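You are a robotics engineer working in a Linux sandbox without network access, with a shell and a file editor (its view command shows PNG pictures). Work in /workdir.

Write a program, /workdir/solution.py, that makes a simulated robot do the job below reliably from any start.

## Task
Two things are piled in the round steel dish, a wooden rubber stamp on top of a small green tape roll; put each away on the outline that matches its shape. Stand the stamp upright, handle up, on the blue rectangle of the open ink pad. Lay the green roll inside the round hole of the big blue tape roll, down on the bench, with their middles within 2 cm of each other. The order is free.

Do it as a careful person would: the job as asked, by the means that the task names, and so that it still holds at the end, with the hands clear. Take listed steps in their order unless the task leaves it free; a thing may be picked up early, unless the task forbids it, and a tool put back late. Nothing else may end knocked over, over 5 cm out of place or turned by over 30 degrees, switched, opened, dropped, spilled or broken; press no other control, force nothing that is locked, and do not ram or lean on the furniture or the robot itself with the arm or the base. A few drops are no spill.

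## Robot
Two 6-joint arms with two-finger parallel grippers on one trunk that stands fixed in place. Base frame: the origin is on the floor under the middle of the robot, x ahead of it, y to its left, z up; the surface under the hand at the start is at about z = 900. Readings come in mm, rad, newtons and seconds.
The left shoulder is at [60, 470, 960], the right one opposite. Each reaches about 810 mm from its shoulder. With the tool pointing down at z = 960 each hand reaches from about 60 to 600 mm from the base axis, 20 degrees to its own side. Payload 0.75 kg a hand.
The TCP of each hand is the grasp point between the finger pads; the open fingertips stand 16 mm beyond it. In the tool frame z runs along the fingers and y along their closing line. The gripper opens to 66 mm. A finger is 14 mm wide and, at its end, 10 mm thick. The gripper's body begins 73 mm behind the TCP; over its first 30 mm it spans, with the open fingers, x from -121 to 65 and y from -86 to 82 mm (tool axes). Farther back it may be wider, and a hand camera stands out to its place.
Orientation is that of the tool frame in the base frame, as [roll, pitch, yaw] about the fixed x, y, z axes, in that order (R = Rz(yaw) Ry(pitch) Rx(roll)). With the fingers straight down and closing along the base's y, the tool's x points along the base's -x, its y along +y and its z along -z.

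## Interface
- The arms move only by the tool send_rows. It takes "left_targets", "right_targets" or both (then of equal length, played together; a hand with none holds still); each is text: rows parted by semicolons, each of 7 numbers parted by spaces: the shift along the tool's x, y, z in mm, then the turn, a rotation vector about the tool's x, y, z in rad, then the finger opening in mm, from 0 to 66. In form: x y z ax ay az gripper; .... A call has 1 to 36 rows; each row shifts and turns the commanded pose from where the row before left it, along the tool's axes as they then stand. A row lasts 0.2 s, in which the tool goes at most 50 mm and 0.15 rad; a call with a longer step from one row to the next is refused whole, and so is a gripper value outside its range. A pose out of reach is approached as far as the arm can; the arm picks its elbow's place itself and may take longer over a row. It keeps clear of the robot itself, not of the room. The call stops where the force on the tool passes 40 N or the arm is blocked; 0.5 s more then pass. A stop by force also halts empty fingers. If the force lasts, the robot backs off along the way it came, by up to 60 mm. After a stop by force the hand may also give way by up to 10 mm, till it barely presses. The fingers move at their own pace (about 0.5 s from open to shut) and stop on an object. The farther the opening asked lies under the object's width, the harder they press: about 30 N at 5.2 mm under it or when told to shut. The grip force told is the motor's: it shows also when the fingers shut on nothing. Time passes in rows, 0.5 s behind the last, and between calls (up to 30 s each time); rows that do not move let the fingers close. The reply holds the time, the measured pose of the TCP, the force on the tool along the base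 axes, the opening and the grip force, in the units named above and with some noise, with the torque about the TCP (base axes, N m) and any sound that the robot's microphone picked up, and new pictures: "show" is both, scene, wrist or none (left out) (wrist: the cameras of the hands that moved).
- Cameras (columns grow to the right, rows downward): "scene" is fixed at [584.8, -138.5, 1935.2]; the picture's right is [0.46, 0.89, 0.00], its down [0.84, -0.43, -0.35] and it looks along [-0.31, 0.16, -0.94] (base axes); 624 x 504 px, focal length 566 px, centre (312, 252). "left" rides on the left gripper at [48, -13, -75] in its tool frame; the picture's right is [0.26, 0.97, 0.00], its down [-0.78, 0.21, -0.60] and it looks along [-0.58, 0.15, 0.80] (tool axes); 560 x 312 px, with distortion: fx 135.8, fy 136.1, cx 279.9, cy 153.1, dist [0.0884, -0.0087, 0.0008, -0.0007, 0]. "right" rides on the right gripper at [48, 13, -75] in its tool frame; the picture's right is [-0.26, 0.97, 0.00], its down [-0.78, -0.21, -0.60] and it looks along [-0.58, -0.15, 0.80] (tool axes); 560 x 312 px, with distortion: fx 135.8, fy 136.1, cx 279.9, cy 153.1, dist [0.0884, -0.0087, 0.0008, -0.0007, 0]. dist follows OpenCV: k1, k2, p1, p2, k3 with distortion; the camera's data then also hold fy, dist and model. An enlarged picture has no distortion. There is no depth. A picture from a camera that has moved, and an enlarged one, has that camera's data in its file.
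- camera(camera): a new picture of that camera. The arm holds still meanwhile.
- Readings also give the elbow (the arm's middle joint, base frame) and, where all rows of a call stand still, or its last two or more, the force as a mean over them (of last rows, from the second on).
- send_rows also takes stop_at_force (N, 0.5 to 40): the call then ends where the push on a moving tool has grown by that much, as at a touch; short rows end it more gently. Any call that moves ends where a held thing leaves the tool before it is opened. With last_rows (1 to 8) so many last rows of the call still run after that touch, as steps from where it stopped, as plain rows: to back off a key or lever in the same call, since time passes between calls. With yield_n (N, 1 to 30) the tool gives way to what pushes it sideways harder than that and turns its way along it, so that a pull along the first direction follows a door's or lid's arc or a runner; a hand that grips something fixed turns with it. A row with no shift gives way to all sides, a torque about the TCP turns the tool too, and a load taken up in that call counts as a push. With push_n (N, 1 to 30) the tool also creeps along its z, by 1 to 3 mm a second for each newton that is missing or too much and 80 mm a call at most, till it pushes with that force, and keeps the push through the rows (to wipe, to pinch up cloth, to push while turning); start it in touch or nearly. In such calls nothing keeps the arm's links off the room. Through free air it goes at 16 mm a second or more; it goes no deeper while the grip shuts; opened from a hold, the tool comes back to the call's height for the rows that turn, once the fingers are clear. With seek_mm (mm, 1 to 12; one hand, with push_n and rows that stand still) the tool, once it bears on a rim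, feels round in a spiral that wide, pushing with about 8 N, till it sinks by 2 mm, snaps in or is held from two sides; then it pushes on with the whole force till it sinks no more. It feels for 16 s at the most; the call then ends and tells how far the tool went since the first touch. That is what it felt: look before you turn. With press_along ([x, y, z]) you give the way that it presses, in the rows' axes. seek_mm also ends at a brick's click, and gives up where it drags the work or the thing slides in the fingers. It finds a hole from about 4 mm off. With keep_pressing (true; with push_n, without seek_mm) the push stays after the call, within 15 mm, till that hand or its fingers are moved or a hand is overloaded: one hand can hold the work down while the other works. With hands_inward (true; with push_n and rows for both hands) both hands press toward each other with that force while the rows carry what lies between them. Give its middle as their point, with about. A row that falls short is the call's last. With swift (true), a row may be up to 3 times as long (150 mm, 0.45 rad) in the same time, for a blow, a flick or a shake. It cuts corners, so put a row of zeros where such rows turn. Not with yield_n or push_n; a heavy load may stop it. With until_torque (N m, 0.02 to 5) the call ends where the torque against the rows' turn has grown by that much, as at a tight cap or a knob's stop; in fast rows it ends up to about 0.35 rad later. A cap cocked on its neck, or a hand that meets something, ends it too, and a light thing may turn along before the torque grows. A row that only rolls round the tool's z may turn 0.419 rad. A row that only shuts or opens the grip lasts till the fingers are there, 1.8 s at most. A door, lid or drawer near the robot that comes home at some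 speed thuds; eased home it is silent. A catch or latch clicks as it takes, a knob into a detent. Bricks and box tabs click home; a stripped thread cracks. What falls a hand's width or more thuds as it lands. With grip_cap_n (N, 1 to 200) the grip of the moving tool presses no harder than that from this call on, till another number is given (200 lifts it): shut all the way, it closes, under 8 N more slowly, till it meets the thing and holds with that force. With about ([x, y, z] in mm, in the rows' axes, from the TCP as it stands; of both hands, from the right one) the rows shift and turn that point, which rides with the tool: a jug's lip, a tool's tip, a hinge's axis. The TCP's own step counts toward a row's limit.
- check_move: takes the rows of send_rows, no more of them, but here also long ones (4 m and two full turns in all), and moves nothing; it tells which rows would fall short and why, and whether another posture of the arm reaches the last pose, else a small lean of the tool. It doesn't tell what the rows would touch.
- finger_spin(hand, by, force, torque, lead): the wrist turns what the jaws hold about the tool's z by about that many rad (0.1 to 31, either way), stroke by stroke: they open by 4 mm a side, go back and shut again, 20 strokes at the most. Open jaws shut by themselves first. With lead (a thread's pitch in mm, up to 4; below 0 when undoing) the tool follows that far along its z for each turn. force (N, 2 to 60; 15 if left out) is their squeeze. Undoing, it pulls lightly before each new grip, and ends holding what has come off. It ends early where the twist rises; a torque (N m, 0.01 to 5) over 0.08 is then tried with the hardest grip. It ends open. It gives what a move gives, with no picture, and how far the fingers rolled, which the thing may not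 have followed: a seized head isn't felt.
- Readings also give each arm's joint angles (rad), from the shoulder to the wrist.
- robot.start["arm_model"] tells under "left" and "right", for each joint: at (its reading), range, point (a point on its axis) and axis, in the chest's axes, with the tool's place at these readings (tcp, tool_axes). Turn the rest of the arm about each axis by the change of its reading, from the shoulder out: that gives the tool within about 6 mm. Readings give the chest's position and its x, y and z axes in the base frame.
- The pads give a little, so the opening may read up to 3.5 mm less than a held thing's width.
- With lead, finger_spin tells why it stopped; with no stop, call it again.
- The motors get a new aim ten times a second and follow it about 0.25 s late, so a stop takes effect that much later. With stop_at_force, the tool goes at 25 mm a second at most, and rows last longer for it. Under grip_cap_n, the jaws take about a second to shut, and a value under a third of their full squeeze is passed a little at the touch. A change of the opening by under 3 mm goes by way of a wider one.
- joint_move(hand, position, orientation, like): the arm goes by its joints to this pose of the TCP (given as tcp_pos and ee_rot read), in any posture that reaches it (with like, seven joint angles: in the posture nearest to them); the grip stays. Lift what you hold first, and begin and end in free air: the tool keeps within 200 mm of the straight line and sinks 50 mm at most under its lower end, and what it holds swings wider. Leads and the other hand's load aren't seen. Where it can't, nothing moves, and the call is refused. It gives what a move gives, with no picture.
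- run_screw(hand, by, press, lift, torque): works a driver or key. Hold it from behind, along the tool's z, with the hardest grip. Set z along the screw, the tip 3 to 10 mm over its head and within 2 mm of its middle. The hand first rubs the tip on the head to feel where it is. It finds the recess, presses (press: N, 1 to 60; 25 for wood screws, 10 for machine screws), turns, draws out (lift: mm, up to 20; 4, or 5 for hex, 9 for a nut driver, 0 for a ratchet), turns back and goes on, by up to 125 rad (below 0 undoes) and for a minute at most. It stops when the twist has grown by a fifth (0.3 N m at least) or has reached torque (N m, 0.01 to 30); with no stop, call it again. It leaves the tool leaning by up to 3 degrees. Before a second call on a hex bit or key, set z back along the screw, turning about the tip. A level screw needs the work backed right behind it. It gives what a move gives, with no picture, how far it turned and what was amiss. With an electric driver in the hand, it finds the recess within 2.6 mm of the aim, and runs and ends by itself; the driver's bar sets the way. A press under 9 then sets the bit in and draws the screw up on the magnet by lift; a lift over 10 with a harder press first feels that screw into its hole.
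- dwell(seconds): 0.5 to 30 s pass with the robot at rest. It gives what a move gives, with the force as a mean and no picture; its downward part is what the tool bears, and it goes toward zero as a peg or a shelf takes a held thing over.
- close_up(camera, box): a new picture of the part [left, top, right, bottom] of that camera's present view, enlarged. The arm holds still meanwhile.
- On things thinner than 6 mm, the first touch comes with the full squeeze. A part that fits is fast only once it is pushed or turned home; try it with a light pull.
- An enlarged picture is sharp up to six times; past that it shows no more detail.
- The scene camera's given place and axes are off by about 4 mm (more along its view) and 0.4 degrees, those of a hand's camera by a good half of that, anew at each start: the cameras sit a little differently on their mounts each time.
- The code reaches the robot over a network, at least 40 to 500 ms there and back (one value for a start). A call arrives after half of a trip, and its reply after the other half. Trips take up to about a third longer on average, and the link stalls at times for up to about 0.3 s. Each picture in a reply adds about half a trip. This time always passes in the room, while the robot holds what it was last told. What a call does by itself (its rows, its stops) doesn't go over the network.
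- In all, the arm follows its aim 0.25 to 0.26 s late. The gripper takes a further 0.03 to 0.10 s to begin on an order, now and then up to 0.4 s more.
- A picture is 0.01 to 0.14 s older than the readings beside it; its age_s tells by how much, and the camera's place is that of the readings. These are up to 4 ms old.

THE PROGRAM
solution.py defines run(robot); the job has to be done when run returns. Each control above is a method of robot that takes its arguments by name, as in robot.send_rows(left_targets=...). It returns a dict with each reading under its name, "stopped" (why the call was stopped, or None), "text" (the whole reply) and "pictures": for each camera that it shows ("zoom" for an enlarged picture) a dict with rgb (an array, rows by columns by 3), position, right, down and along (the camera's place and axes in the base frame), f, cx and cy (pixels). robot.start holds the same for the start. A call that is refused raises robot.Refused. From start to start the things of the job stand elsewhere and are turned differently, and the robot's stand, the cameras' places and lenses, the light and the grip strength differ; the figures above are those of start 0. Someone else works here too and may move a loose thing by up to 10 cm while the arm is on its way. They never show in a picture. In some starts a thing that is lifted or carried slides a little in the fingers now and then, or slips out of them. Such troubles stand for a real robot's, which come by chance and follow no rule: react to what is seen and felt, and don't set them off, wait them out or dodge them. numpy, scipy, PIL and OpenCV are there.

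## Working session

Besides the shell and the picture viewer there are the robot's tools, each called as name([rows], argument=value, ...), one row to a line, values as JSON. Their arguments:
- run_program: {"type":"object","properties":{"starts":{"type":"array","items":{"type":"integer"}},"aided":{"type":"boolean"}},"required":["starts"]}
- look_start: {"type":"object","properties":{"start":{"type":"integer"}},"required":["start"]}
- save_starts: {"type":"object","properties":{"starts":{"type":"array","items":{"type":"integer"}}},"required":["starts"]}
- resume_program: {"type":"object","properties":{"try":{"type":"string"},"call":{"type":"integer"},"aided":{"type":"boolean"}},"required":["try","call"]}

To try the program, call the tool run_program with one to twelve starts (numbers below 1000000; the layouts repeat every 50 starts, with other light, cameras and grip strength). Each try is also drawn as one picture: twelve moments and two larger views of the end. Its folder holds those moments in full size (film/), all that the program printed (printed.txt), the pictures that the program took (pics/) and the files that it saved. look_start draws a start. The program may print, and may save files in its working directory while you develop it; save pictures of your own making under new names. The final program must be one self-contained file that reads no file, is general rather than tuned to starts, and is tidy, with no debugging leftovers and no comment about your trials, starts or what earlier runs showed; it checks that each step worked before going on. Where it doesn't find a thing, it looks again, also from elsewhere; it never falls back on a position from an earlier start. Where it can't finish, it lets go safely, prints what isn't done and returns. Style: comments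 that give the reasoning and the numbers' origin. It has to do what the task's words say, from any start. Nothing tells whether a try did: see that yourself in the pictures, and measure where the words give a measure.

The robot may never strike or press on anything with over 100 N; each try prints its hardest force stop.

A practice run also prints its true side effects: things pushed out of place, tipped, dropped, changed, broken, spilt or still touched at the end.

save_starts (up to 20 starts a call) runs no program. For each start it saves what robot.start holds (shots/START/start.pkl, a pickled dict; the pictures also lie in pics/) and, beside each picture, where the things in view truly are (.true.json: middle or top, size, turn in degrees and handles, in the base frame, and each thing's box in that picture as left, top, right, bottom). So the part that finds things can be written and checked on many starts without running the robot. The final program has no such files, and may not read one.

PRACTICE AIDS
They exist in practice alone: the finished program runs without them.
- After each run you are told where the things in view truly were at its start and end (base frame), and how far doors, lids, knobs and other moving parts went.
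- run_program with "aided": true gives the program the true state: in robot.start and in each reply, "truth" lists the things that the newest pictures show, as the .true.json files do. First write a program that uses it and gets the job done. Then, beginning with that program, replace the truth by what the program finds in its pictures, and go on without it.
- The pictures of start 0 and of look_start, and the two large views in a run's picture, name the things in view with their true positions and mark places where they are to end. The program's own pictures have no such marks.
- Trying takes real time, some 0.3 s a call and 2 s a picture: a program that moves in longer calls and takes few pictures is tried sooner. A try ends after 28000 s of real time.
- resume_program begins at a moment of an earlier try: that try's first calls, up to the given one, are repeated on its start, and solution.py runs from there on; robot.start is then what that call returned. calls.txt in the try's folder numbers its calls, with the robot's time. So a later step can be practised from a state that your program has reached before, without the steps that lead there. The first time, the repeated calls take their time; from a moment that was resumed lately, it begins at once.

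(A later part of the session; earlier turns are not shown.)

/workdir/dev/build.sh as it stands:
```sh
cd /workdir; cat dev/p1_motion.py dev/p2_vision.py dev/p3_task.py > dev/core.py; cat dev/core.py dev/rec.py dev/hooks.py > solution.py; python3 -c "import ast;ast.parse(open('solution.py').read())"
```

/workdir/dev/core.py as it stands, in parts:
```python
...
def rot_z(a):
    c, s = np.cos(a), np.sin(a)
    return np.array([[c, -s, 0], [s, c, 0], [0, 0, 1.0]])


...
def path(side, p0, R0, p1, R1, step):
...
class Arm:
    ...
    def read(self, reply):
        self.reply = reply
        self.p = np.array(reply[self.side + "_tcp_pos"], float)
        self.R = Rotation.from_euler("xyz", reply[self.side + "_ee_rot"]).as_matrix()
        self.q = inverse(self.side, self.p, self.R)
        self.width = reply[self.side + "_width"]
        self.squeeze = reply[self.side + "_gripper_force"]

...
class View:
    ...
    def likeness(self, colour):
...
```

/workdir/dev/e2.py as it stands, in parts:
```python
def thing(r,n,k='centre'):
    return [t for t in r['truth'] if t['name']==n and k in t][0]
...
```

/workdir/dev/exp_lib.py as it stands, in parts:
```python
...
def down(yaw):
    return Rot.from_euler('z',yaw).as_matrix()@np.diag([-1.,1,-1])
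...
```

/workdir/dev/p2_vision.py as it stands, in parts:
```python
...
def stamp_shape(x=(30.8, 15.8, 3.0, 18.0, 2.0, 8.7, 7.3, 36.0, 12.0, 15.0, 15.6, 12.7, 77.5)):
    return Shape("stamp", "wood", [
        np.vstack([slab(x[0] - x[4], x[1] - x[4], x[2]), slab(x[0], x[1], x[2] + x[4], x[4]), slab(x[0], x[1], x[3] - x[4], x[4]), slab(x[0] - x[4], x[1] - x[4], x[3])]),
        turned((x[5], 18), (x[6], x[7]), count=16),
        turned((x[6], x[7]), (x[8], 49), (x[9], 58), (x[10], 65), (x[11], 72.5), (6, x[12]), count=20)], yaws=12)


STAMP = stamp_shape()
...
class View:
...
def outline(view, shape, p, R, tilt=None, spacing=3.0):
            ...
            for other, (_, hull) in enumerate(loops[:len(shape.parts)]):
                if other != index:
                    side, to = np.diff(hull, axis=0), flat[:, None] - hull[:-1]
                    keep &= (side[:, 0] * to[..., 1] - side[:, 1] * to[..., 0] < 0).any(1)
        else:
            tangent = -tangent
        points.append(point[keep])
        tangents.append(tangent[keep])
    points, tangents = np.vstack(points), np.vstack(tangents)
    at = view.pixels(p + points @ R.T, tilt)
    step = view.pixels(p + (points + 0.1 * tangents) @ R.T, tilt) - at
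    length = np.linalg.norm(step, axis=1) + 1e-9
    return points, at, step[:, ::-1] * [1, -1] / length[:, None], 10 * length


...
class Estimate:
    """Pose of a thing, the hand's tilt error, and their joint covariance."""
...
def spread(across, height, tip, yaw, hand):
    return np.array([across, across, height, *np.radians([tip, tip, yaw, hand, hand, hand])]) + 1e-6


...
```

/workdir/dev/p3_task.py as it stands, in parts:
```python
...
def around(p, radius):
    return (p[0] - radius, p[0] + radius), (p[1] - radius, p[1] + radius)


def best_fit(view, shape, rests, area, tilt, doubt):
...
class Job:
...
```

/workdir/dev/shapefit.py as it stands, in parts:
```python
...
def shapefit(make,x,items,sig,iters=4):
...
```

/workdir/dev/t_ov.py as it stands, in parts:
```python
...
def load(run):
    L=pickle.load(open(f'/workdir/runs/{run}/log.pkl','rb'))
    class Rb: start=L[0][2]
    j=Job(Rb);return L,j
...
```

View /workdir/dev/m.png

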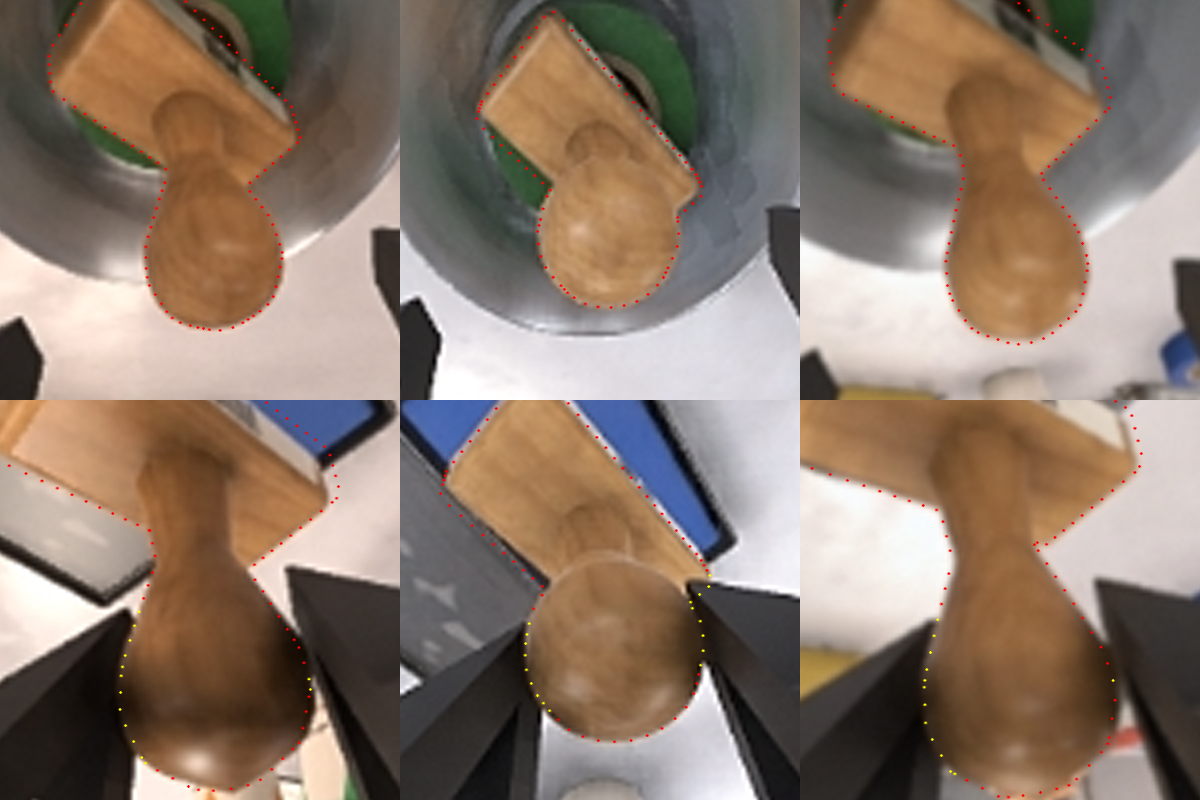

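```bash
cd /workdir; python3 - <<'E'
s=open('dev/p2_vision.py').read()
s=s.replace('''    points, tangents = np.vstack(points), np.vstack(tangents)
''','''    points, tangents = np.vstack(points), np.vstack(tangents)
    if shape is STAMP or shape.name == "stamp":
        plain = (points[:, 2] > 9) | (np.abs(points[:, 0]) > 27)
        points, tangents = points[plain], tangents[plain]
''')
open('dev/p2_vision.py','w').write(s)
E
sh dev/build.sh; cat > dev/t_fit.py <<'E'
import sys;sys.path.insert(0,'/workdir/dev')
from shapefit import *
import t_scene
class FA:
    def __init__(s,side,reply,mount):
        s.side=side;Arm.read(s,reply);s.mount=mount
items=[]
for run in ['009_start%d'%s for s in(1,2,3,4,5,7,8,20)]+['008_start12']:
    L=pickle.load(open(f'/workdir/runs/{run}/log.pkl','rb'))
    class Rb: start=L[0][2]
    j=Job(Rb)
    for i,(c,k,o) in enumerate(L):
        if c=='send_rows' and 'right' in (o.get('pictures') or {}):
            a=FA('right',o,j.right.mount);v=View(o['pictures']['right'],a)
            t=[x for x in o['truth'] if x['name']=='rubber stamp']
            if not t: continue
            t=t[0];p=np.array(t['centre'])-[0,0,39]
            e=best_fit(v,STAMP,[(p[2],rot_z(np.radians(t['yaw'])))],around(p,25),None,spread(15,10,1,20,4))[0]
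            items.append((v,Estimate(None,e.p,e.R,spread(8,8,1.5,10,2),e.tilt),None,None));print('%.2f'%e.score,end=' ')
print()
x0=(30.8, 15.8, 3.0, 18.0, 2.0, 8.7, 7.3, 36.0, 12.0, 15.0, 15.6, 12.7, 77.5)
x,es=shapefit(lambda x,_:stamp_shape(x),x0,items,[.1,.3,2,2,1,2,2,3,2,2,1,2,.2],iters=3)
print(np.round([e.score for e in es],2).tolist())
E
python3 dev/t_fit.py
```

```text
0.89 0.88 0.84 0.71 0.70 0.73 0.78 0.76 0.86 0.89 0.82 0.81 0.80 0.82 0.76 0.89 0.89 0.84 0.82 0.59 0.83 0.83 0.82 0.81 0.82 0.85 0.86 0.86 0.77 0.87 0.90 0.82 0.83 0.79 0.75 0.82 0.83 0.89 0.89 0.89 0.81 0.87 0.92 0.89 0.91 0.92 0.93 0.80 0.82 0.82 0.84 0.81 0.75 0.81 0.78 0.88 0.86 0.77 0.78 0.78 0.75 
[30.95, 15.35, 3.28, 18.18, 2.04, 8.88, 6.96, 36.31, 11.86, 15.32, 15.9, 13.04, 77.46] res 0.207
[31.04, 15.16, 3.64, 18.43, 2.18, 8.91, 6.85, 36.59, 11.74, 15.44, 16.05, 13.27, 77.4] res 0.178
[31.08, 15.0, 3.96, 18.64, 2.25, 8.89, 6.83, 36.71, 11.58, 15.49, 16.11, 13.36, 77.34] res 0.159
[0.88, 0.89, 0.9, 0.79, 0.71, 0.74, 0.8, 0.81, 0.88, 0.9, 0.84, 0.82, 0.87, 0.87, 0.8, 0.9, 0.89, 0.87, 0.81, 0.71, 0.86, 0.85, 0.91, 0.96, 0.95, 0.97, 0.97, 0.97, 0.81, 0.87, 0.89, 0.88, 0.92, 0.87, 0.83, 0.84, 0.85, 0.92, 0.94, 0.94, 0.86, 0.87, 0.93, 0.92, 0.92, 0.93, 0.94, 0.83, 0.85, 0.9, 0.91, 0.83, 0.76, 0.85, 0.83, 0.9, 0.91, 0.86, 0.81, 0.83, 0.81]
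```

```bash
cd /workdir; mkdir -p dev/old; cp dev/p?_*.py dev/old/; cat > dev/p1_motion.py <<'E'
"""Stand the rubber stamp on the ink pad and lay the green roll inside the blue roll.

Every round starts from what the cameras show: find the first thing that is not at its place,
pick it up, carry it and set it down. The scene camera gives places to about a centimetre. The
hand's own camera does the last stretch, since the arm's errors cancel in what it sees. A slip
or a thing that somebody moved needs no plan of its own: the next round finds things anew.

Lengths are in mm and angles in rad, in the base frame unless said otherwise.
"""
import cv2
import numpy as np
from scipy import ndimage
from scipy.spatial.transform import Rotation


class Setback(Exception):
    """A step did not work out; the hand lets go safely and the next round starts afresh."""


# ---------------------------------------------------------------------------------- geometry

UP = np.array([0.0, 0.0, 1.0])
FLAT = np.array([1.0, 1.0, 0.0])


def turn(vector):
    return Rotation.from_rotvec(vector).as_matrix()


def rotvec(matrix):
    return Rotation.from_matrix(matrix).as_rotvec()


def rot_z(a):
    c, s = np.cos(a), np.sin(a)
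    return np.array([[c, -s, 0], [s, c, 0], [0, 0, 1.0]])


def rot_y(a):
    c, s = np.cos(a), np.sin(a)
    return np.array([[c, 0, s], [0, 1.0, 0], [-s, 0, c]])


def attitude(heading, lean):
    """Tool axes with the fingers down, closing level, their tips leant toward the heading."""
    return rot_z(heading) @ rot_y(np.pi - lean)


def heading_of(v):
    return np.arctan2(v[1], v[0])


def tip_of(R):
    """Angle between a thing's own z axis and the vertical."""
    return np.arccos(np.clip(R[2, 2], -1, 1))


def angle_between(R, S):
    return np.arccos(np.clip((np.trace(R.T @ S) - 1) / 2, -1, 1))


def apart(p, q):
    """Level distance."""
    return np.linalg.norm((p - q) * FLAT, axis=-1)


def ramp(value, low, high):
    return np.clip((value - low) / (high - low), 0, 1)


# -------------------------------------------------------------------------------------- arms

# Link lengths as in robot.start["arm_model"]; the upper arm is bent by 59.5 mm over 300 mm.
SHOULDER = {"left": np.array([60, 470, 960.0]), "right": np.array([60, -470, 960.0])}
UPPER_ARM, UPPER_BEND, FOREARM, HAND = np.hypot(59.5, 300), np.arctan2(59.5, 300), 300.0, 199.8
# Measured on the arm: how far friction leaves each joint behind its command, and the mean
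# extra command that holds it against gravity.
SLACK = np.array([0.0036, 0.019, 0.0095, 0.0034, 0.0055, 0.0034])
SAG = np.array([0, -0.009, -0.006, 0, 0.003, 0])


def forward(side, q):
    upper = rot_z(q[0]) @ rot_y(q[1])
    fore = upper @ rot_y(q[2])
    tool = fore @ rot_z(q[3]) @ rot_y(q[4]) @ rot_z(q[5])
    return SHOULDER[side] + upper @ [59.5, 0, 300] + FOREARM * fore[:, 2] + HAND * tool[:, 2], tool


def inverse(side, p, R):
    """Joint angles of the elbow-up posture; the three wrist axes meet in one point."""
    w = p - HAND * R[:, 2] - SHOULDER[side]
    bend = np.arccos(np.clip((w @ w - UPPER_ARM**2 - FOREARM**2) / (2 * UPPER_ARM * FOREARM), -1, 1))
    waist = heading_of(w)
    shoulder = (np.arctan2(np.hypot(w[0], w[1]), w[2]) - UPPER_BEND
                - np.arctan2(FOREARM * np.sin(bend), UPPER_ARM + FOREARM * np.cos(bend)))
    M = (rot_z(waist) @ rot_y(shoulder + bend + UPPER_BEND)).T @ R
    return np.array([waist, shoulder, bend + UPPER_BEND,
                     heading_of(M[:, 2]), tip_of(M), np.arctan2(M[2, 1], -M[2, 0])])


def margin(side, p, R):
    """Room left to the nearest joint limit, or to a straight elbow or wrist; below 0: none."""
    q = inverse(side, p, R)
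    return min(q[2] - 0.6, 2.5 - q[2], 2.12 - q[4], q[4] - 0.4, 1.15 - q[1],
               1.3 - abs(q[3]), 2.8 - abs(q[5]))


def path(side, p0, R0, p1, R1, step):
    """Poses on the way. The wrist goes straight, which keeps them within reach; the tool swings
    about the vertical the way its last joint can follow, which keeps a held thing level."""
    change = inverse(side, p1, R1) - inverse(side, p0, R0)
    yaw = change[0] - change[5]
    rest = rotvec(R0.T @ rot_z(-yaw) @ R1)
    wrist0, wrist1 = p0 - HAND * R0[:, 2], p1 - HAND * R1[:, 2]
    swing = np.linalg.norm(yaw * UP + R0 @ rest)
    count = int(np.clip(np.ceil(max(np.linalg.norm(p1 - p0) / step, swing / 0.12)), 1, 30))
    for k in np.arange(1, count + 1) / count:
        R = rot_z(k * yaw) @ R0 @ turn(k * rest)
        yield wrist0 + k * (wrist1 - wrist0) + HAND * R[:, 2], R


class Arm:
    """Brings the tool's *read* pose to a goal. Rows shift the commanded pose, which the soft
    joints trail, so the command is tracked here and led by each joint's slack and sag."""

    def __init__(self, robot, side):
        self.robot, self.side, self.opening = robot, side, 66.0
        self.mount = None      # the camera's true place less its given one, in tool axes
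        self.tilt = np.eye(3)  # turns the read tool axes into the true ones, as last seen
        self.read(robot.start)
        self.rebase(SAG)

    def read(self, reply):
        self.reply = reply
        self.p = np.array(reply[self.side + "_tcp_pos"], float)
        self.R = Rotation.from_euler("xyz", reply[self.side + "_ee_rot"]).as_matrix()
        self.q = inverse(self.side, self.p, self.R)
        self.width = reply[self.side + "_width"]

    def rebase(self, lead):
        """Take the command to lie this far ahead of the joints' readings."""
        self.aim = forward(self.side, self.q + lead)
        self.offset, self.play = SAG.copy(), np.zeros(6)

    def move(self, p, R, step=30.0, opening=None, learn=True, show="none"):
        """Go to a pose by so many mm a row; tell whether the arm got through. In touch with
        something, learn must be off, or the lag would be taken for sag and pressed against."""
        if opening is not None:
            self.opening = opening
        rows, q, play, (at, axes) = [], self.q, self.play, self.aim
        for pose in path(self.side, self.p, self.R, p, R, step):
            ahead = inverse(self.side, *pose)
            # A joint takes up its whole slack within the first 0.002 rad of a new direction.
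            play = np.clip(play + (ahead - q) * SLACK / 0.002, -SLACK, SLACK)
            to, to_axes = forward(self.side, ahead + self.offset + play)
            shift, twist = axes.T @ (to - at), rotvec(axes.T @ to_axes)
            # One row may go 50 mm and 0.15 rad, and one call may have 36 rows.
            parts = int(max(np.linalg.norm(shift) / 49, np.linalg.norm(twist) / 0.149)) + 1
            for i in range(parts):
                rows.append([*(turn(-twist * i / parts) @ shift / parts), *(twist / parts)])
            q, at, axes = ahead, to, to_axes
        for first in range(0, len(rows), 36):
            if not self.send(rows[first:first + 36], show):
                return False
        self.aim, self.play = (at, axes), play
        if learn:
            self.offset += 0.6 * (q - self.q)
        return True

    def grip(self, opening):
        self.opening = opening
        self.send([[0] * 6], "none")

    def send(self, rows, show):
        text = "; ".join(" ".join(f"{v:.5f}" for v in (*row, self.opening)) for row in rows)
        try:
            self.read(self.robot.send_rows(**{self.side + "_targets": text}, show=show))
        except self.robot.Refused:
            return False
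        if self.reply["stopped"] or "out of reach" in self.reply["text"]:
            self.rebase(0)  # a stop sets the command to the measured pose
            return False
        return True
E
cat > dev/p2_vision.py <<'E'


# ------------------------------------------------------------------------------------ things

# Heights of the bench and of what stands on it, and the dish's radius, as measured.
BENCH = 900.0
PAD_TOP, DISH_RIM, DISH_RADIUS = BENCH + 14, BENCH + 51, 59.0
# The part of the bench that the arms can work on: x from, to; y from, to.
WORK_AREA = (200, 650, -500, 500)
# How far a pose may be off the attitude it is sought in: standing on a level support, or not.
LEVEL, ASKEW = np.radians(1), np.radians(12)


def circle(radius, z, count=40):
    a = np.arange(count) * 2 * np.pi / count
    return np.c_[radius * np.cos(a), radius * np.sin(a), np.full(count, z)]


def turned(*profile, count=40):
    """Points of a round body, from pairs of radius and height."""
    return np.vstack([circle(radius, z, count) for radius, z in profile])


def slab(half_x, half_y, z):
    return np.array([[i * half_x, j * half_y, z] for i in (-1, 1) for j in (-1, 1)], float)


def all_round(R, doubt, count, span=2 * np.pi):
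    return [(rot_z(k * span / count) @ R, doubt) for k in range(count)]


class Shape:
    """A thing as the cameras see it: convex parts of one colour, with the origin in the middle
    of its underside. rests lists the attitudes it is sought in, of which the first few (rough)
    do for finding its place; floor is the height it stands on, give or take leeway."""

    def __init__(self, name, colour, parts, rests=(), rough=None, floor=BENCH, leeway=0,
                 hole=None, border=None, plain=None):
        self.name, self.colour, self.parts, self.hole = name, colour, parts, hole
        self.rests, self.rough, self.floor, self.leeway = rests, rough, floor, leeway
        self.border = border  # the colour that it has all round it, if any
        self.plain = plain    # tells the outline points at which the colour can be trusted
        self.points = np.vstack(parts)
        self.middle = (self.points.min(0) + self.points.max(0)) / 2

    def resting(self, spot, R):
        """Its origin when it rests in attitude R with its middle over the spot."""
        return spot - (R @ self.middle) * FLAT - min(0, (self.points @ R[2]).min()) * UP


# All sizes are fitted to the outlines in close pictures. The stamp and the green roll may stand
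# on anything from the bench to the top of the roll in the dish, 26 mm higher. After a fall the
# stamp lies on a long side, or on a short one with its knob 19 degrees down, or it leans.
STAMP = Shape(
    "stamp", "wood",
    [np.vstack([slab(29, 13, 4), slab(31, 13.5, 6), slab(29.5, 15, 6), slab(31, 13.5, 16.5),
                slab(29.5, 15, 16.5), slab(29, 13, 18.6)]),
     turned((8.9, 18), (6.8, 36.7), count=16),
     turned((6.8, 36.7), (11.6, 49), (15.5, 58), (16.1, 65), (13.4, 72.5), (6, 77.4), count=20)],
    rests=(all_round(np.eye(3), LEVEL, 12, np.pi)
           + [rest for roll, tips in ((np.pi / 2, (90, 60, 30)), (0, (109, 80, 55, 30))) for tip in tips
              for rest in all_round(rot_y(np.radians(tip)) @ rot_z(roll), ASKEW, 18)]),
    rough=30, floor=BENCH + 13, leeway=13,
    plain=lambda points: (points[:, 2] > 9) | (np.abs(points[:, 0]) > 27))  # a label is on its side
GREEN = Shape(
    "green roll", "green", [turned((31, 0), (31, 19))], hole=circle(20, 19),
    rests=[(np.eye(3), LEVEL)] + [rest for tip in (90, 25, 55)
                                  for rest in all_round(rot_y(np.radians(tip)), ASKEW, 12)],
    rough=13, floor=BENCH + 7, leeway=10)
BLUE = Shape("blue roll", "blue", [turned((56, 0), (56, 25))], hole=circle(41, 25),
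             rests=[(np.eye(3), LEVEL)])
# The floor is blue as well; the pad's black frame tells the two apart.
PAD = Shape("ink pad", "blue", [slab(51, 32, 0)], rests=all_round(np.eye(3), LEVEL, 18, np.pi),
            floor=PAD_TOP, border="dark")


def finger_outlines(side, width):
    """The two fingers as their own camera sees them, in the tool frame."""
    near = np.array([[5.9, 1, 22.4], [-3.15, 0, 18.8], [16.7, 17, -24], [-6.55, 0, -24]])
    far = np.array([[7.8, 1, 17.0], [-1.3, 0, 14.9], [16.7, 17, -24], [-9.45, 0, -24]])
    sign = 1 if side == "right" else -1
    return Shape("fingers", "dark", [(near + [0, width / 2, 0]) * [1, sign, 1],
                                     (far + [0, width / 2, 0]) * [1, -sign, 1]])


def finger_corners(width, sign):
    """Corners of one finger's body in the tool frame, four each at its tip, middle and root."""
    return np.array([[x, sign * (width / 2 + y), z]
                     for xs, thick, z in (((-2, 8), 1.5, 17), ((-9, 17), 17, -24), ((-14, 24), 28, -50))
                     for x in xs for y in (0, thick)])


# ------------------------------------------------------------------------------------ seeing

class Estimate:
    """A thing's pose, the error in the tilt of the hand that saw it, and their covariance
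    (shift, turn, hand's turn). score, from 0 to 1, tells how well the picture bears it out."""

    def __init__(self, shape, p, R, cov, tilt=None):
        self.shape, self.p, self.R, self.cov = shape, p, R, cov
        self.tilt = np.eye(3) if tilt is None else tilt
        self.score = 0.0

    def shifted(self, x):
        return self.p + x[:3], turn(x[3:6]) @ self.R, turn(x[6:]) @ self.tilt


def covariance(across, height, tip, yaw, hand):
    return np.diag((np.array([across, across, height, tip, tip, yaw, hand, hand, hand]) + 1e-6) ** 2)


class View:
    """A picture with its camera, and a mask of the pixels hidden by nearer things."""

    def __init__(self, picture, arm=None):
        self.rgb = picture["rgb"].astype(np.float32)
        self.origin = self.pivot = np.array(picture["position"], float)
        self.axes = np.array([picture["right"], picture["down"], picture["along"]], float)
        self.focal = np.array([picture["f"], picture.get("fy", picture["f"])])
        self.centre = np.array([picture["cx"], picture["cy"]]) - 0.5
        self.dist = picture.get("dist", np.zeros(5))
        self.size = np.array(self.rgb.shape[1::-1])
        self.hidden = np.zeros(self.rgb.shape[:2], np.uint8)
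        self.likeness = self.colour_maps()
        # The scene camera is level to 0.4 degrees, but a hand is truly tilted some 4 degrees
        # and lies some 6 mm from where it is read.
        self.tilt, self.tilt_doubt, self.height_doubt = None, 0, 2
        if arm is not None:
            self.tilt, self.tilt_doubt, self.height_doubt = arm.tilt, np.radians(4), 6
            self.pivot = arm.p
            if arm.mount is not None:
                self.origin = self.origin + arm.R @ arm.mount
            for sign in (1, -1):
                self.hidden |= self.cover(arm.p + finger_corners(arm.width, sign) @ arm.R.T)

    def colour_maps(self):
        """How much each pixel is like each colour. The white bench sets the white balance and
        the brightness; log ratios of the channels then hold in light and in shade alike."""
        smooth = cv2.GaussianBlur(self.rgb, (0, 0), 0.7)
        top = smooth.max(2)
        level, greyness = top / np.percentile(top, 90), smooth.min(2) / (top + 1)
        bench = (level > 0.7) & (greyness > 0.8) & (top < 250)
        white = np.median(smooth[bench], 0) if bench.sum() > 500 else np.ones(3)
        r, g, b = np.moveaxis(np.log(smooth * white.mean() / white + 8), -1, 0)
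        return {"blue": ramp(b - r, 0.25, 0.5) * ramp(b - g, 0.1, 0.25) * ramp(level, 0.25, 0.42),
                "green": ramp(g - np.maximum(r, b), 0.06, 0.2),
                "wood": ramp(r - b, 0.25, 0.5) * ramp(r - g, 0.08, 0.18) * ramp(g - b, 0.03, 0.15),
                "pale": ramp(level, 0.5, 0.65) * ramp(greyness, 0.65, 0.75),
                "dark": 1 - ramp(level, 0.3, 0.55)}

    def plane(self, points, tilt=None):
        """Points on the undistorted image plane, for a hand truly tilted so about its TCP."""
        if tilt is not None:
            points = self.pivot + (points - self.pivot) @ tilt
        d = (points - self.origin) @ self.axes.T
        return d[..., :2] / np.maximum(d[..., 2:], 1.0)

    def pixels(self, points, tilt=None):
        x, y = np.moveaxis(self.plane(points, tilt), -1, 0)
        k1, k2, p1, p2, _ = self.dist
        r = np.minimum(x * x + y * y, 5.0)  # the lens model folds back beyond the picture
        k = 1 + k1 * r + k2 * r * r
        bent = np.stack([x * k + 2 * p1 * x * y + p2 * (r + 2 * x * x),
                         y * k + 2 * p2 * x * y + p1 * (r + 2 * y * y)], -1)
        return np.clip(self.centre + self.focal * bent, -3000, 3000)

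    def cover(self, points, tilt=None):
        """Mask of the pixels that a convex body covers, and one pixel more."""
        mask = np.zeros_like(self.hidden)
        hull = cv2.convexHull(np.round(self.pixels(points, tilt)).astype(np.int32))
        return cv2.dilate(cv2.fillConvexPoly(mask, hull, 1), np.ones((3, 3)))

    def hide(self, thing):
        """Leave a thing's pixels out of later fits, save what shows through its hole."""
        mask = np.zeros_like(self.hidden)
        for part in thing.shape.parts:
            mask |= self.cover(thing.p + part @ thing.R.T, thing.tilt)
        if thing.shape is BLUE:
            mask &= 1 - self.cover(thing.p + circle(37, 25) @ thing.R.T, thing.tilt)
        self.hidden |= mask

    def sees(self, pixels):
        at = np.round(pixels).astype(int)
        inside = ((at >= 1) & (at < self.size - 1)).all(-1)
        at = np.clip(at, 0, self.size - 1)
        return inside & (self.hidden[at[..., 1], at[..., 0]] == 0)


def sample(image, pixels):
    grid = pixels.astype(np.float32).reshape(-1, pixels.shape[-2], 2)
    values = cv2.remap(image.astype(np.float32, copy=False), grid, None, cv2.INTER_LINEAR,
                       borderMode=cv2.BORDER_REPLICATE)
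    return values.reshape(pixels.shape[:-1] + image.shape[2:])


def outline(view, shape, p, R, tilt, spacing=3.0):
    """Points along a shape's outline in a view: in its own frame and in pixels, with the
    normals that point away from its colour and the pixels that a mm spans there."""
    loops = []
    for part in shape.parts + ([] if shape.hole is None else [shape.hole]):
        flat = view.plane(p + part @ R.T, tilt)
        order = cv2.convexHull(flat.astype(np.float32) * 1000, returnPoints=False)[:, 0]
        order = np.append(order, order[0])
        loops.append((part[order], flat[order]))
    points, tangents = [], []
    for index, (loop, _) in enumerate(loops):
        edges = np.diff(loop, axis=0)
        lengths = np.linalg.norm(edges, axis=1) + 1e-9
        ends = np.cumsum(lengths)
        along = np.arange(0, ends[-1], spacing)
        k = np.searchsorted(ends, along)
        tangent = edges[k] / lengths[k, None]
        point = loop[k + 1] - tangent * (ends[k] - along)[:, None]
        keep = shape.plain(point) if shape.plain else np.ones(len(point), bool)
        if index == len(shape.parts):
            tangent = -tangent  # round the hole the colour lies outside
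        else:
            flat = view.plane(p + point @ R.T, tilt)
            for other, (_, hull) in enumerate(loops[:len(shape.parts)]):
                if other != index:  # no edge shows where two parts overlap
                    side, to = np.diff(hull, axis=0), flat[:, None] - hull[:-1]
                    keep &= (side[:, 0] * to[..., 1] - side[:, 1] * to[..., 0] < 0).any(1)
        points.append(point[keep])
        tangents.append(tangent[keep])
    points, tangents = np.vstack(points), np.vstack(tangents)
    at = view.pixels(p + points @ R.T, tilt)
    step = view.pixels(p + (points + 0.1 * tangents) @ R.T, tilt) - at
    length = np.linalg.norm(step, axis=1) + 1e-9
    return points, at, step[:, ::-1] * [1, -1] / length[:, None], 10 * length


def contrast(view, colour, at, normals, gap, border=None):
    """Share of an outline with the colour just inside it and not just outside. Hidden points
    do not count, but a mere sliver (under 45 %) cannot earn a full score."""
    inner, outer = at - gap * normals, at + gap * normals
    seen = view.sees(inner) & view.sees(outer)
    gain = (sample(view.likeness[colour], inner) - sample(view.likeness[colour], outer)) * seen
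    if border:
        gain *= sample(view.likeness[border], outer)
    return gain.sum(-1) / np.maximum(seen.sum(-1), 0.45 * seen.shape[-1])


def find_edges(view, colour, at, normals, reach):
    """Where the colour ends along each normal, within reach pixels, and how clearly."""
    offsets = np.arange(-reach - 3, reach + 3.01, 0.5)
    line = at[:, None] + offsets[:, None] * normals[:, None]
    drop = ndimage.correlate1d(sample(view.likeness[colour], line),
                               np.r_[np.ones(5), 0, -np.ones(5)] / 5, axis=1)
    best = 6 + np.argmax((drop - 0.25 * np.abs(offsets) / reach)[:, 6:-6], axis=1)
    # The likeness is clipped, so the fraction of a pixel comes from the raw colours' blend.
    row, window = np.arange(len(at))[:, None], best[:, None] + np.arange(-5, 6)
    colours = sample(view.rgb, line)[row, window]
    outside = colours[:, -2:].mean(1)
    change = colours[:, :2].mean(1) - outside
    share = np.einsum("nkc,nc->nk", colours - outside[:, None], change)
    share /= (change**2).sum(1)[:, None] + 1
    found = offsets[best] + 0.5 * (np.clip(share, 0, 1).sum(1) - 5.5)
    return found, ramp(drop[row[:, 0], best], 0.25, 0.6) * view.sees(line[row, window]).all(1)


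def refine(view, prior):
    """Pull an estimate's outline onto the picture's edges, as far as its covariance allows."""
    shape, firmness, x = prior.shape, np.linalg.inv(prior.cov), np.zeros(9)
    for reach_mm in (8, 6, 4, 3, 2, 2):
        points, at, normals, scale = outline(view, shape, *prior.shifted(x))
        mm = np.median(scale)
        reach = np.clip(np.ceil(reach_mm * mm), 2, 24)
        found, weight = find_edges(view, shape.colour, at, normals, reach)
        slopes = []
        for probe in np.diag([0.1] * 3 + [0.001] * 6):
            p, R, tilt = prior.shifted(x + probe)
            slopes.append(((view.pixels(p + points @ R.T, tilt) - at) * normals).sum(1) / probe.sum())
        J = np.array(slopes).T
        # An edge is good to 0.4 px and the shape to 0.4 mm. Neighbours err together, so an
        # outline counts as 25 independent points.
        noise = np.hypot(0.4, 0.4 * mm)
        weight = weight * np.minimum(scale / mm, 1) * 25 / len(at) / noise**2
        step = np.zeros(9)
        for _ in range(4):  # least squares that lets stray edges go
            w = weight / (1 + ((found - J @ step) / max(noise, reach / 4))**2)**2
            information = J.T @ (w[:, None] * J) + firmness
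            step = np.linalg.solve(information, J.T @ (w * found) - firmness @ x)
        x = x + step
    p, R, tilt = prior.shifted(x)
    result = Estimate(shape, p, R, np.linalg.inv(information), tilt)
    _, at, normals, scale = outline(view, shape, p, R, tilt)
    mm = np.median(scale)
    # A border 4 mm wide shows only where a mm spans more than 0.7 px.
    result.score = contrast(view, shape.colour, at, normals, max(1.5, 2 * mm),
                            shape.border if mm > 0.7 else None)
    return result


# Shifts that cover a 50 mm cell in steps of 4 mm, well within what refine can make up for.
CELL = 50.0
SHIFTS = np.stack(np.meshgrid(*[np.linspace(-CELL / 2, CELL / 2, 13)] * 2, [0.0]), -1).reshape(-1, 3)


def slide(view, shape, spot, R):
    """Slide an outline over the cell round a spot; give its best score, and where that is."""
    p = shape.resting(spot, R)
    _, at, normals, scale = outline(view, shape, p, R, view.tilt, spacing=6.0)
    middle = p + R @ shape.middle
    moved = view.pixels(middle + SHIFTS, view.tilt) - view.pixels(middle, view.tilt)
    scores = contrast(view, shape.colour, at + moved[:, None], normals, max(1.5, 3.5 * np.median(scale)))
    return scores.max(), spot + SHIFTS[scores.argmax()]


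def search(view, shape, area):
    """The best fits of a shape at up to four places within an area, the best one first."""
    hits = []
    for x in np.arange(area[0], area[1] + CELL / 2, CELL):
        for y in np.arange(area[2], area[3] + CELL / 2, CELL):
            spot = np.array([x, y, shape.floor])
            near = view.pixels(spot + shape.middle + SHIFTS * (1.2 if shape.hole is None else 2), view.tilt)
            if 0.04 < np.mean(sample(view.likeness[shape.colour], near) * view.sees(near)) < 0.97:
                hits += [slide(view, shape, spot, R) for R, _ in shape.rests[:shape.rough]]
    places = []
    for score, spot in sorted(hits, key=lambda hit: -hit[0]):
        if score > 0.15 and len(places) < 4 and all(apart(spot, other) > 40 for other in places):
            places.append(spot)
    return sorted((fit_at(view, shape, spot) for spot in places), key=lambda fit: -fit.score)


def fit_at(view, shape, spot):
    """Try all attitudes near a spot and refine the best few, level and askew."""
    trials = sorted(((*slide(view, shape, spot, R), R, doubt) for R, doubt in shape.rests),
                    key=lambda trial: -trial[0])
    fits = []
    for kind, count in ((LEVEL, 3), (ASKEW, 5)):
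        for _, at, R, doubt in [trial for trial in trials if trial[3] == kind][:count]:
            cov = covariance(15, np.hypot(view.height_doubt, shape.leeway), doubt, np.radians(20),
                             view.tilt_doubt)
            fit = refine(view, Estimate(shape, shape.resting(at, R), R, cov, view.tilt))
            fit.score -= 0.08 * (kind == ASKEW)  # more freedom fits anything a little better
            fits.append(fit)
    return max(fits, key=lambda fit: fit.score)


def around(p, radius):
    return p[0] - radius, p[0] + radius, p[1] - radius, p[1] + radius


def follow(view, last, fresh, least):
    """Find a thing again near its last estimate, or give None. Unless that came from another
    viewpoint altogether (fresh), it is carried on, so that the views add up."""
    best = None
    if not fresh:
        drift = covariance(1.5, 1.5, 0, np.radians(0.5), np.radians(0.7))  # of the arm's errors
        best = refine(view, Estimate(last.shape, last.p, last.R, last.cov + drift, last.tilt))
    for radius in (25, 150):  # the second covers a thing that was moved by 10 cm
        if best is None or best.score < 0.75:
            for fit in search(view, last.shape, around(last.p + last.R @ last.shape.middle, radius))[:1]:
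                if best is None or fit.score > best.score + 0.08:
                    best = fit
    return best if best is not None and best.score > least else None


def free_spots(view):
    """Places on the bench with 60 mm of bare, even white all round, from a scene picture."""
    x, y = np.meshgrid(np.arange(100, 700, 5.0), np.arange(-600, 600, 5.0), indexing="ij")
    grid = np.stack([x, y, np.full_like(x, BENCH)], -1)
    at = view.pixels(grid)
    grey = np.log(view.rgb.mean(2) + 8)
    even = sample(ndimage.gaussian_gradient_magnitude(grey, 1.0), at) < 0.025  # white cups have edges
    bare = even & (sample(view.likeness["pale"], at) > 0.8) & view.sees(at)
    room = 5 * ndimage.distance_transform_edt(np.pad(bare, 1))[1:-1, 1:-1]
    return grid[room >= 60]
E
cat dev/p1_motion.py dev/p2_vision.py > dev/core.py; cat > dev/t_scene.py <<'E'
import sys,pickle,json,time
exec(open('/workdir/dev/core.py').read())
np.set_printoptions(precision=1,suppress=True,linewidth=200)
def overlay(view,es,s=1):
    im=cv2.resize(view.rgb.astype(np.uint8),None,fx=s,fy=s,interpolation=cv2.INTER_CUBIC)
    for e in es:
        _,at,n,_=outline(view,e.shape,e.p,e.R,e.tilt)
        for a,v in zip(at,view.sees(at)): cv2.circle(im,tuple(np.int32(((a+.5)*s-.5)*16)),12,(255,0,0) if v else (255,255,0),-1,cv2.LINE_AA,4)
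    return im
def one(s):
    d=pickle.load(open(f'/workdir/shots/{s}/start.pkl','rb'));T=json.load(open(f'/workdir/shots/{s}/pics/000_scene.true.json'))['things']
    v=View(d['pictures']['scene']);o=[];t0=time.time()
    for sh,n,k in((STAMP,'rubber stamp','centre'),(PAD,'ink pad','top'),(BLUE,'masking tape','centre')):
        t=[x for x in T if x['name']==n and k in x][0]
        es=search(v,sh,WORK_AREA)
        o.append(' '.join(('T' if apart(e.p+e.R@sh.middle,np.array(t[k]))<35 else 'f')+'%.2f'%e.score+('a' if tip_of(e.R)>.2 else '') for e in es))
    return f'{s:2d} '+' | '.join(o)+' %.1fs %d'%(time.time()-t0,len(free_spots(v)))
if __name__=='__main__':
    from multiprocessing import Pool
    cv2.setNumThreads(1)
    print('\n'.join(Pool(4).map(one,range(40))))
E
nproc; OMP_NUM_THREADS=1 python3 dev/t_scene.py
```

```text
2
 0 T0.88 f0.57a f0.36 f0.34 | T0.85 f0.33 f0.33 f0.32 | T0.98 f0.16 f0.08 16.8s 3587
 1 T0.88 T0.74a f0.48a f0.31 | T0.79 f0.38 f0.38 f0.33 | T0.87 f0.09 f0.09 18.1s 1859
 2 T0.90 f0.35 f0.29a f0.22a | T0.85 f0.47 f0.43 f0.35 | T0.98 f0.20 f0.17 f0.16 19.0s 2719
 3 T0.88 f0.64 f0.60a f0.37 | T0.73 f0.49 f0.49 f0.45 | T0.86 f0.16 f0.15 f0.10 19.5s 3277
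 4 T0.90 f0.41 f0.34a f0.31a | T0.89 f0.42 f0.31 f0.31 | T0.88 18.9s 2901
 5 T0.80 f0.35a f0.30a f0.28 | T0.41 f0.41 f0.28 f0.28 | T0.86 f0.16 f0.14 f0.14 19.2s 1552
 6 T0.91 T0.89 f0.30a f0.29a | T0.71 T0.45 f0.17 f0.01 | T0.90 f0.10 13.5s 520
 7 T0.84 f0.49a f0.42a f0.35a | T0.83 T0.46 T0.44 f0.25 | T0.92 20.4s 2214
 8 T0.81 f0.49a f0.42a f0.38 | T0.90 f0.30 f0.28 f0.19 | T0.96 f0.09 19.5s 3529
 9 T0.84 f0.44 f0.42a f0.34a | T0.85 f0.70 f0.69 f0.61 | T0.99 f0.20 f0.12 f0.07 17.3s 3689
10 T0.93 f0.45a f0.35a f0.28 | T0.51 f0.32 f0.31 f0.31 | T0.96 f0.20 17.5s 3045
11 T0.89 f0.40 f0.34a f0.24 | T0.59 f0.42 f0.41 f0.35 | T0.39 f0.12 f0.11 f0.11 15.6s 1366
12 T0.84 T0.58a T0.35 T0.34a | T0.90 f0.37 f0.35 f0.29 | T0.99 f0.14 f0.14 f0.12 22.9s 1577
13 T0.96 f0.50 f0.41 f0.35a | T0.66 f0.44 f0.39 f0.36 | T0.99 f0.15 f0.12 18.3s 3673
14 T0.84 T0.84 f0.41 f0.27a | T0.78 f0.42 f0.38 f0.35 | T0.45 f0.13 f0.13 14.9s 3575
15 T0.77 f0.46a f0.44a f0.42a | T0.90 f0.45 f0.01 f0.00 | T0.88 f0.24 f0.21 f0.19 23.6s 2425
16 f0.77a f0.74 f0.54a f0.40a | T0.80 f0.20 f0.00 f0.00 | T0.93 f0.21 f0.14 f0.10 19.1s 1502
17 T0.80 T0.57a f0.40 T0.32 | T0.66 f0.44 f0.19 f0.17 | T0.99 f0.13 f0.12 f0.11 19.7s 2270
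18 T0.85 f0.51a f0.44a f0.27 | T0.63 f0.47 f0.44 f0.27 | T0.85 20.7s 551
19 T0.91 f0.64a f0.41 f0.36a | T0.76 f0.26 f0.22 f0.20 | T0.50 19.2s 2420
20 T0.97 f0.38a f0.36a f0.36a | T0.72 f0.70 f0.66 f0.60 | T0.91 f0.17 f0.11 f0.10 22.2s 3128
21 T0.58 f0.53a f0.41a f0.36 | T0.88 f0.47 f0.37 f0.36 | T0.64 f0.13 f0.13 f0.11 21.9s 2774
22 T0.94 f0.42a f0.41 f0.37a | T0.81 T0.71 f0.44 f0.35 | T0.89 f0.19 f0.16 f0.12 18.0s 2963
23 T0.97 f0.55 f0.51 f0.35 | T0.79 f0.36 f0.33 f0.32 | T0.97 f0.14 f0.12 18.4s 2822
24 T0.85 f0.61a f0.44 f0.28 | T0.78 f0.42 f0.39 f0.33 | T0.97 f0.15 f0.15 19.8s 1902
25 T0.97 f0.54 f0.42 f0.34 | T0.82 f0.54 f0.38 f0.33 | T0.96 f0.08 19.8s 3082
26 T0.82 f0.71a f0.51a f0.44 | T0.88 f0.74 f0.67 f0.65 | T0.85 f0.18 f0.13 f0.09 19.6s 3098
27 T0.93 f0.53 f0.41a f0.35a | T0.63 f0.34 f0.34 f0.33 | T0.99 f0.16 f0.11 f0.09 20.3s 2476
28 T0.76 f0.41a f0.41 f0.34a | T0.71 f0.31 f0.31 f0.25 | T0.95 17.1s 3086
29 T0.77 T0.75 f0.43a f0.31a | T0.71 f0.40 f0.27 f0.00 | T0.84 f0.14 f0.12 f0.08 18.2s 1543
30 T0.93 f0.51 f0.44a f0.40a | T0.62 f0.36 f0.33 f0.30 | T0.81 f0.18 f0.14 f0.12 21.7s 2674
31 T0.89 f0.71 f0.43 f0.39 | T0.74 T0.45 f0.30 f0.28 | T0.91 19.7s 4478
32 T0.93 f0.45a f0.40 f0.27a | T0.83 T0.47 f0.35 f0.34 | T0.91 f0.15 f0.14 16.2s 2037
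33 T0.96 f0.61a f0.33 f0.27a | T0.82 f0.38 f0.34 f0.32 | T0.99 f0.14 f0.09 f0.08 19.7s 4250
34 T0.69 f0.55a f0.48 f0.43 | T0.63 f0.34 f0.34 f0.34 | T0.92 f0.15 f0.12 f0.12 20.4s 5631
35 T0.89 f0.45 f0.38 f0.35 | T0.69 T0.57 f0.44 f0.32 | T0.54 f0.11 17.2s 4692
36 T0.71 f0.69a T0.53 f0.29a | T0.93 f0.41 f0.02 f0.02 | T0.47 f0.14 11.1s 1148
37 T0.81 f0.47a f0.46a f0.42a | T0.72 f0.29 f0.27 f0.26 | T0.44 7.5s 2430
38 T0.88 f0.44 f0.39a f0.37 | T0.88 T0.45 f0.34 f0.25 | T0.92 f0.13 7.1s 3528
39 T0.90 f0.37a f0.37a f0.37a | T0.81 f0.40 f0.38 f0.38 | T0.81 f0.16 f0.15 f0.12 12.7s 3575
```

```bash
cd /workdir; cat > dev/t_free.py <<'E'
exec(open('/workdir/dev/t_scene.py').read().split("if __name__")[0])
ims=[]
for s in (16,6,18,21,0,34):
    d=pickle.load(open(f'/workdir/shots/{s}/start.pkl','rb'));v=View(d['pictures']['scene'])
    es=search(v,STAMP,WORK_AREA)
    if s==16:
        for e in es: print(e.p,e.score,np.degrees(tip_of(e.R)))
    im=overlay(v,es[:2])
    for a in v.pixels(free_spots(v))[::3]: cv2.circle(im,tuple(np.int32(a)),0,(0,200,0),-1)
    ims.append(cv2.resize(im,(499,403),interpolation=cv2.INTER_AREA))
cv2.imwrite('dev/m.png',np.vstack([np.hstack(ims[:3]),np.hstack(ims[3:])])[...,::-1])
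E
python3 dev/t_free.py
```

```text
[656.1  29.7 936.6] 0.7672413420677185 74.3696685083351
[368.4 -81.4 913.6] 0.7376833905230512 0.35651841123744293
[639.9 103.  924.8] 0.5428436556729404 40.797080719412385
[371.1 -97.8 946.7] 0.4004861362163837 97.12084290612111
```

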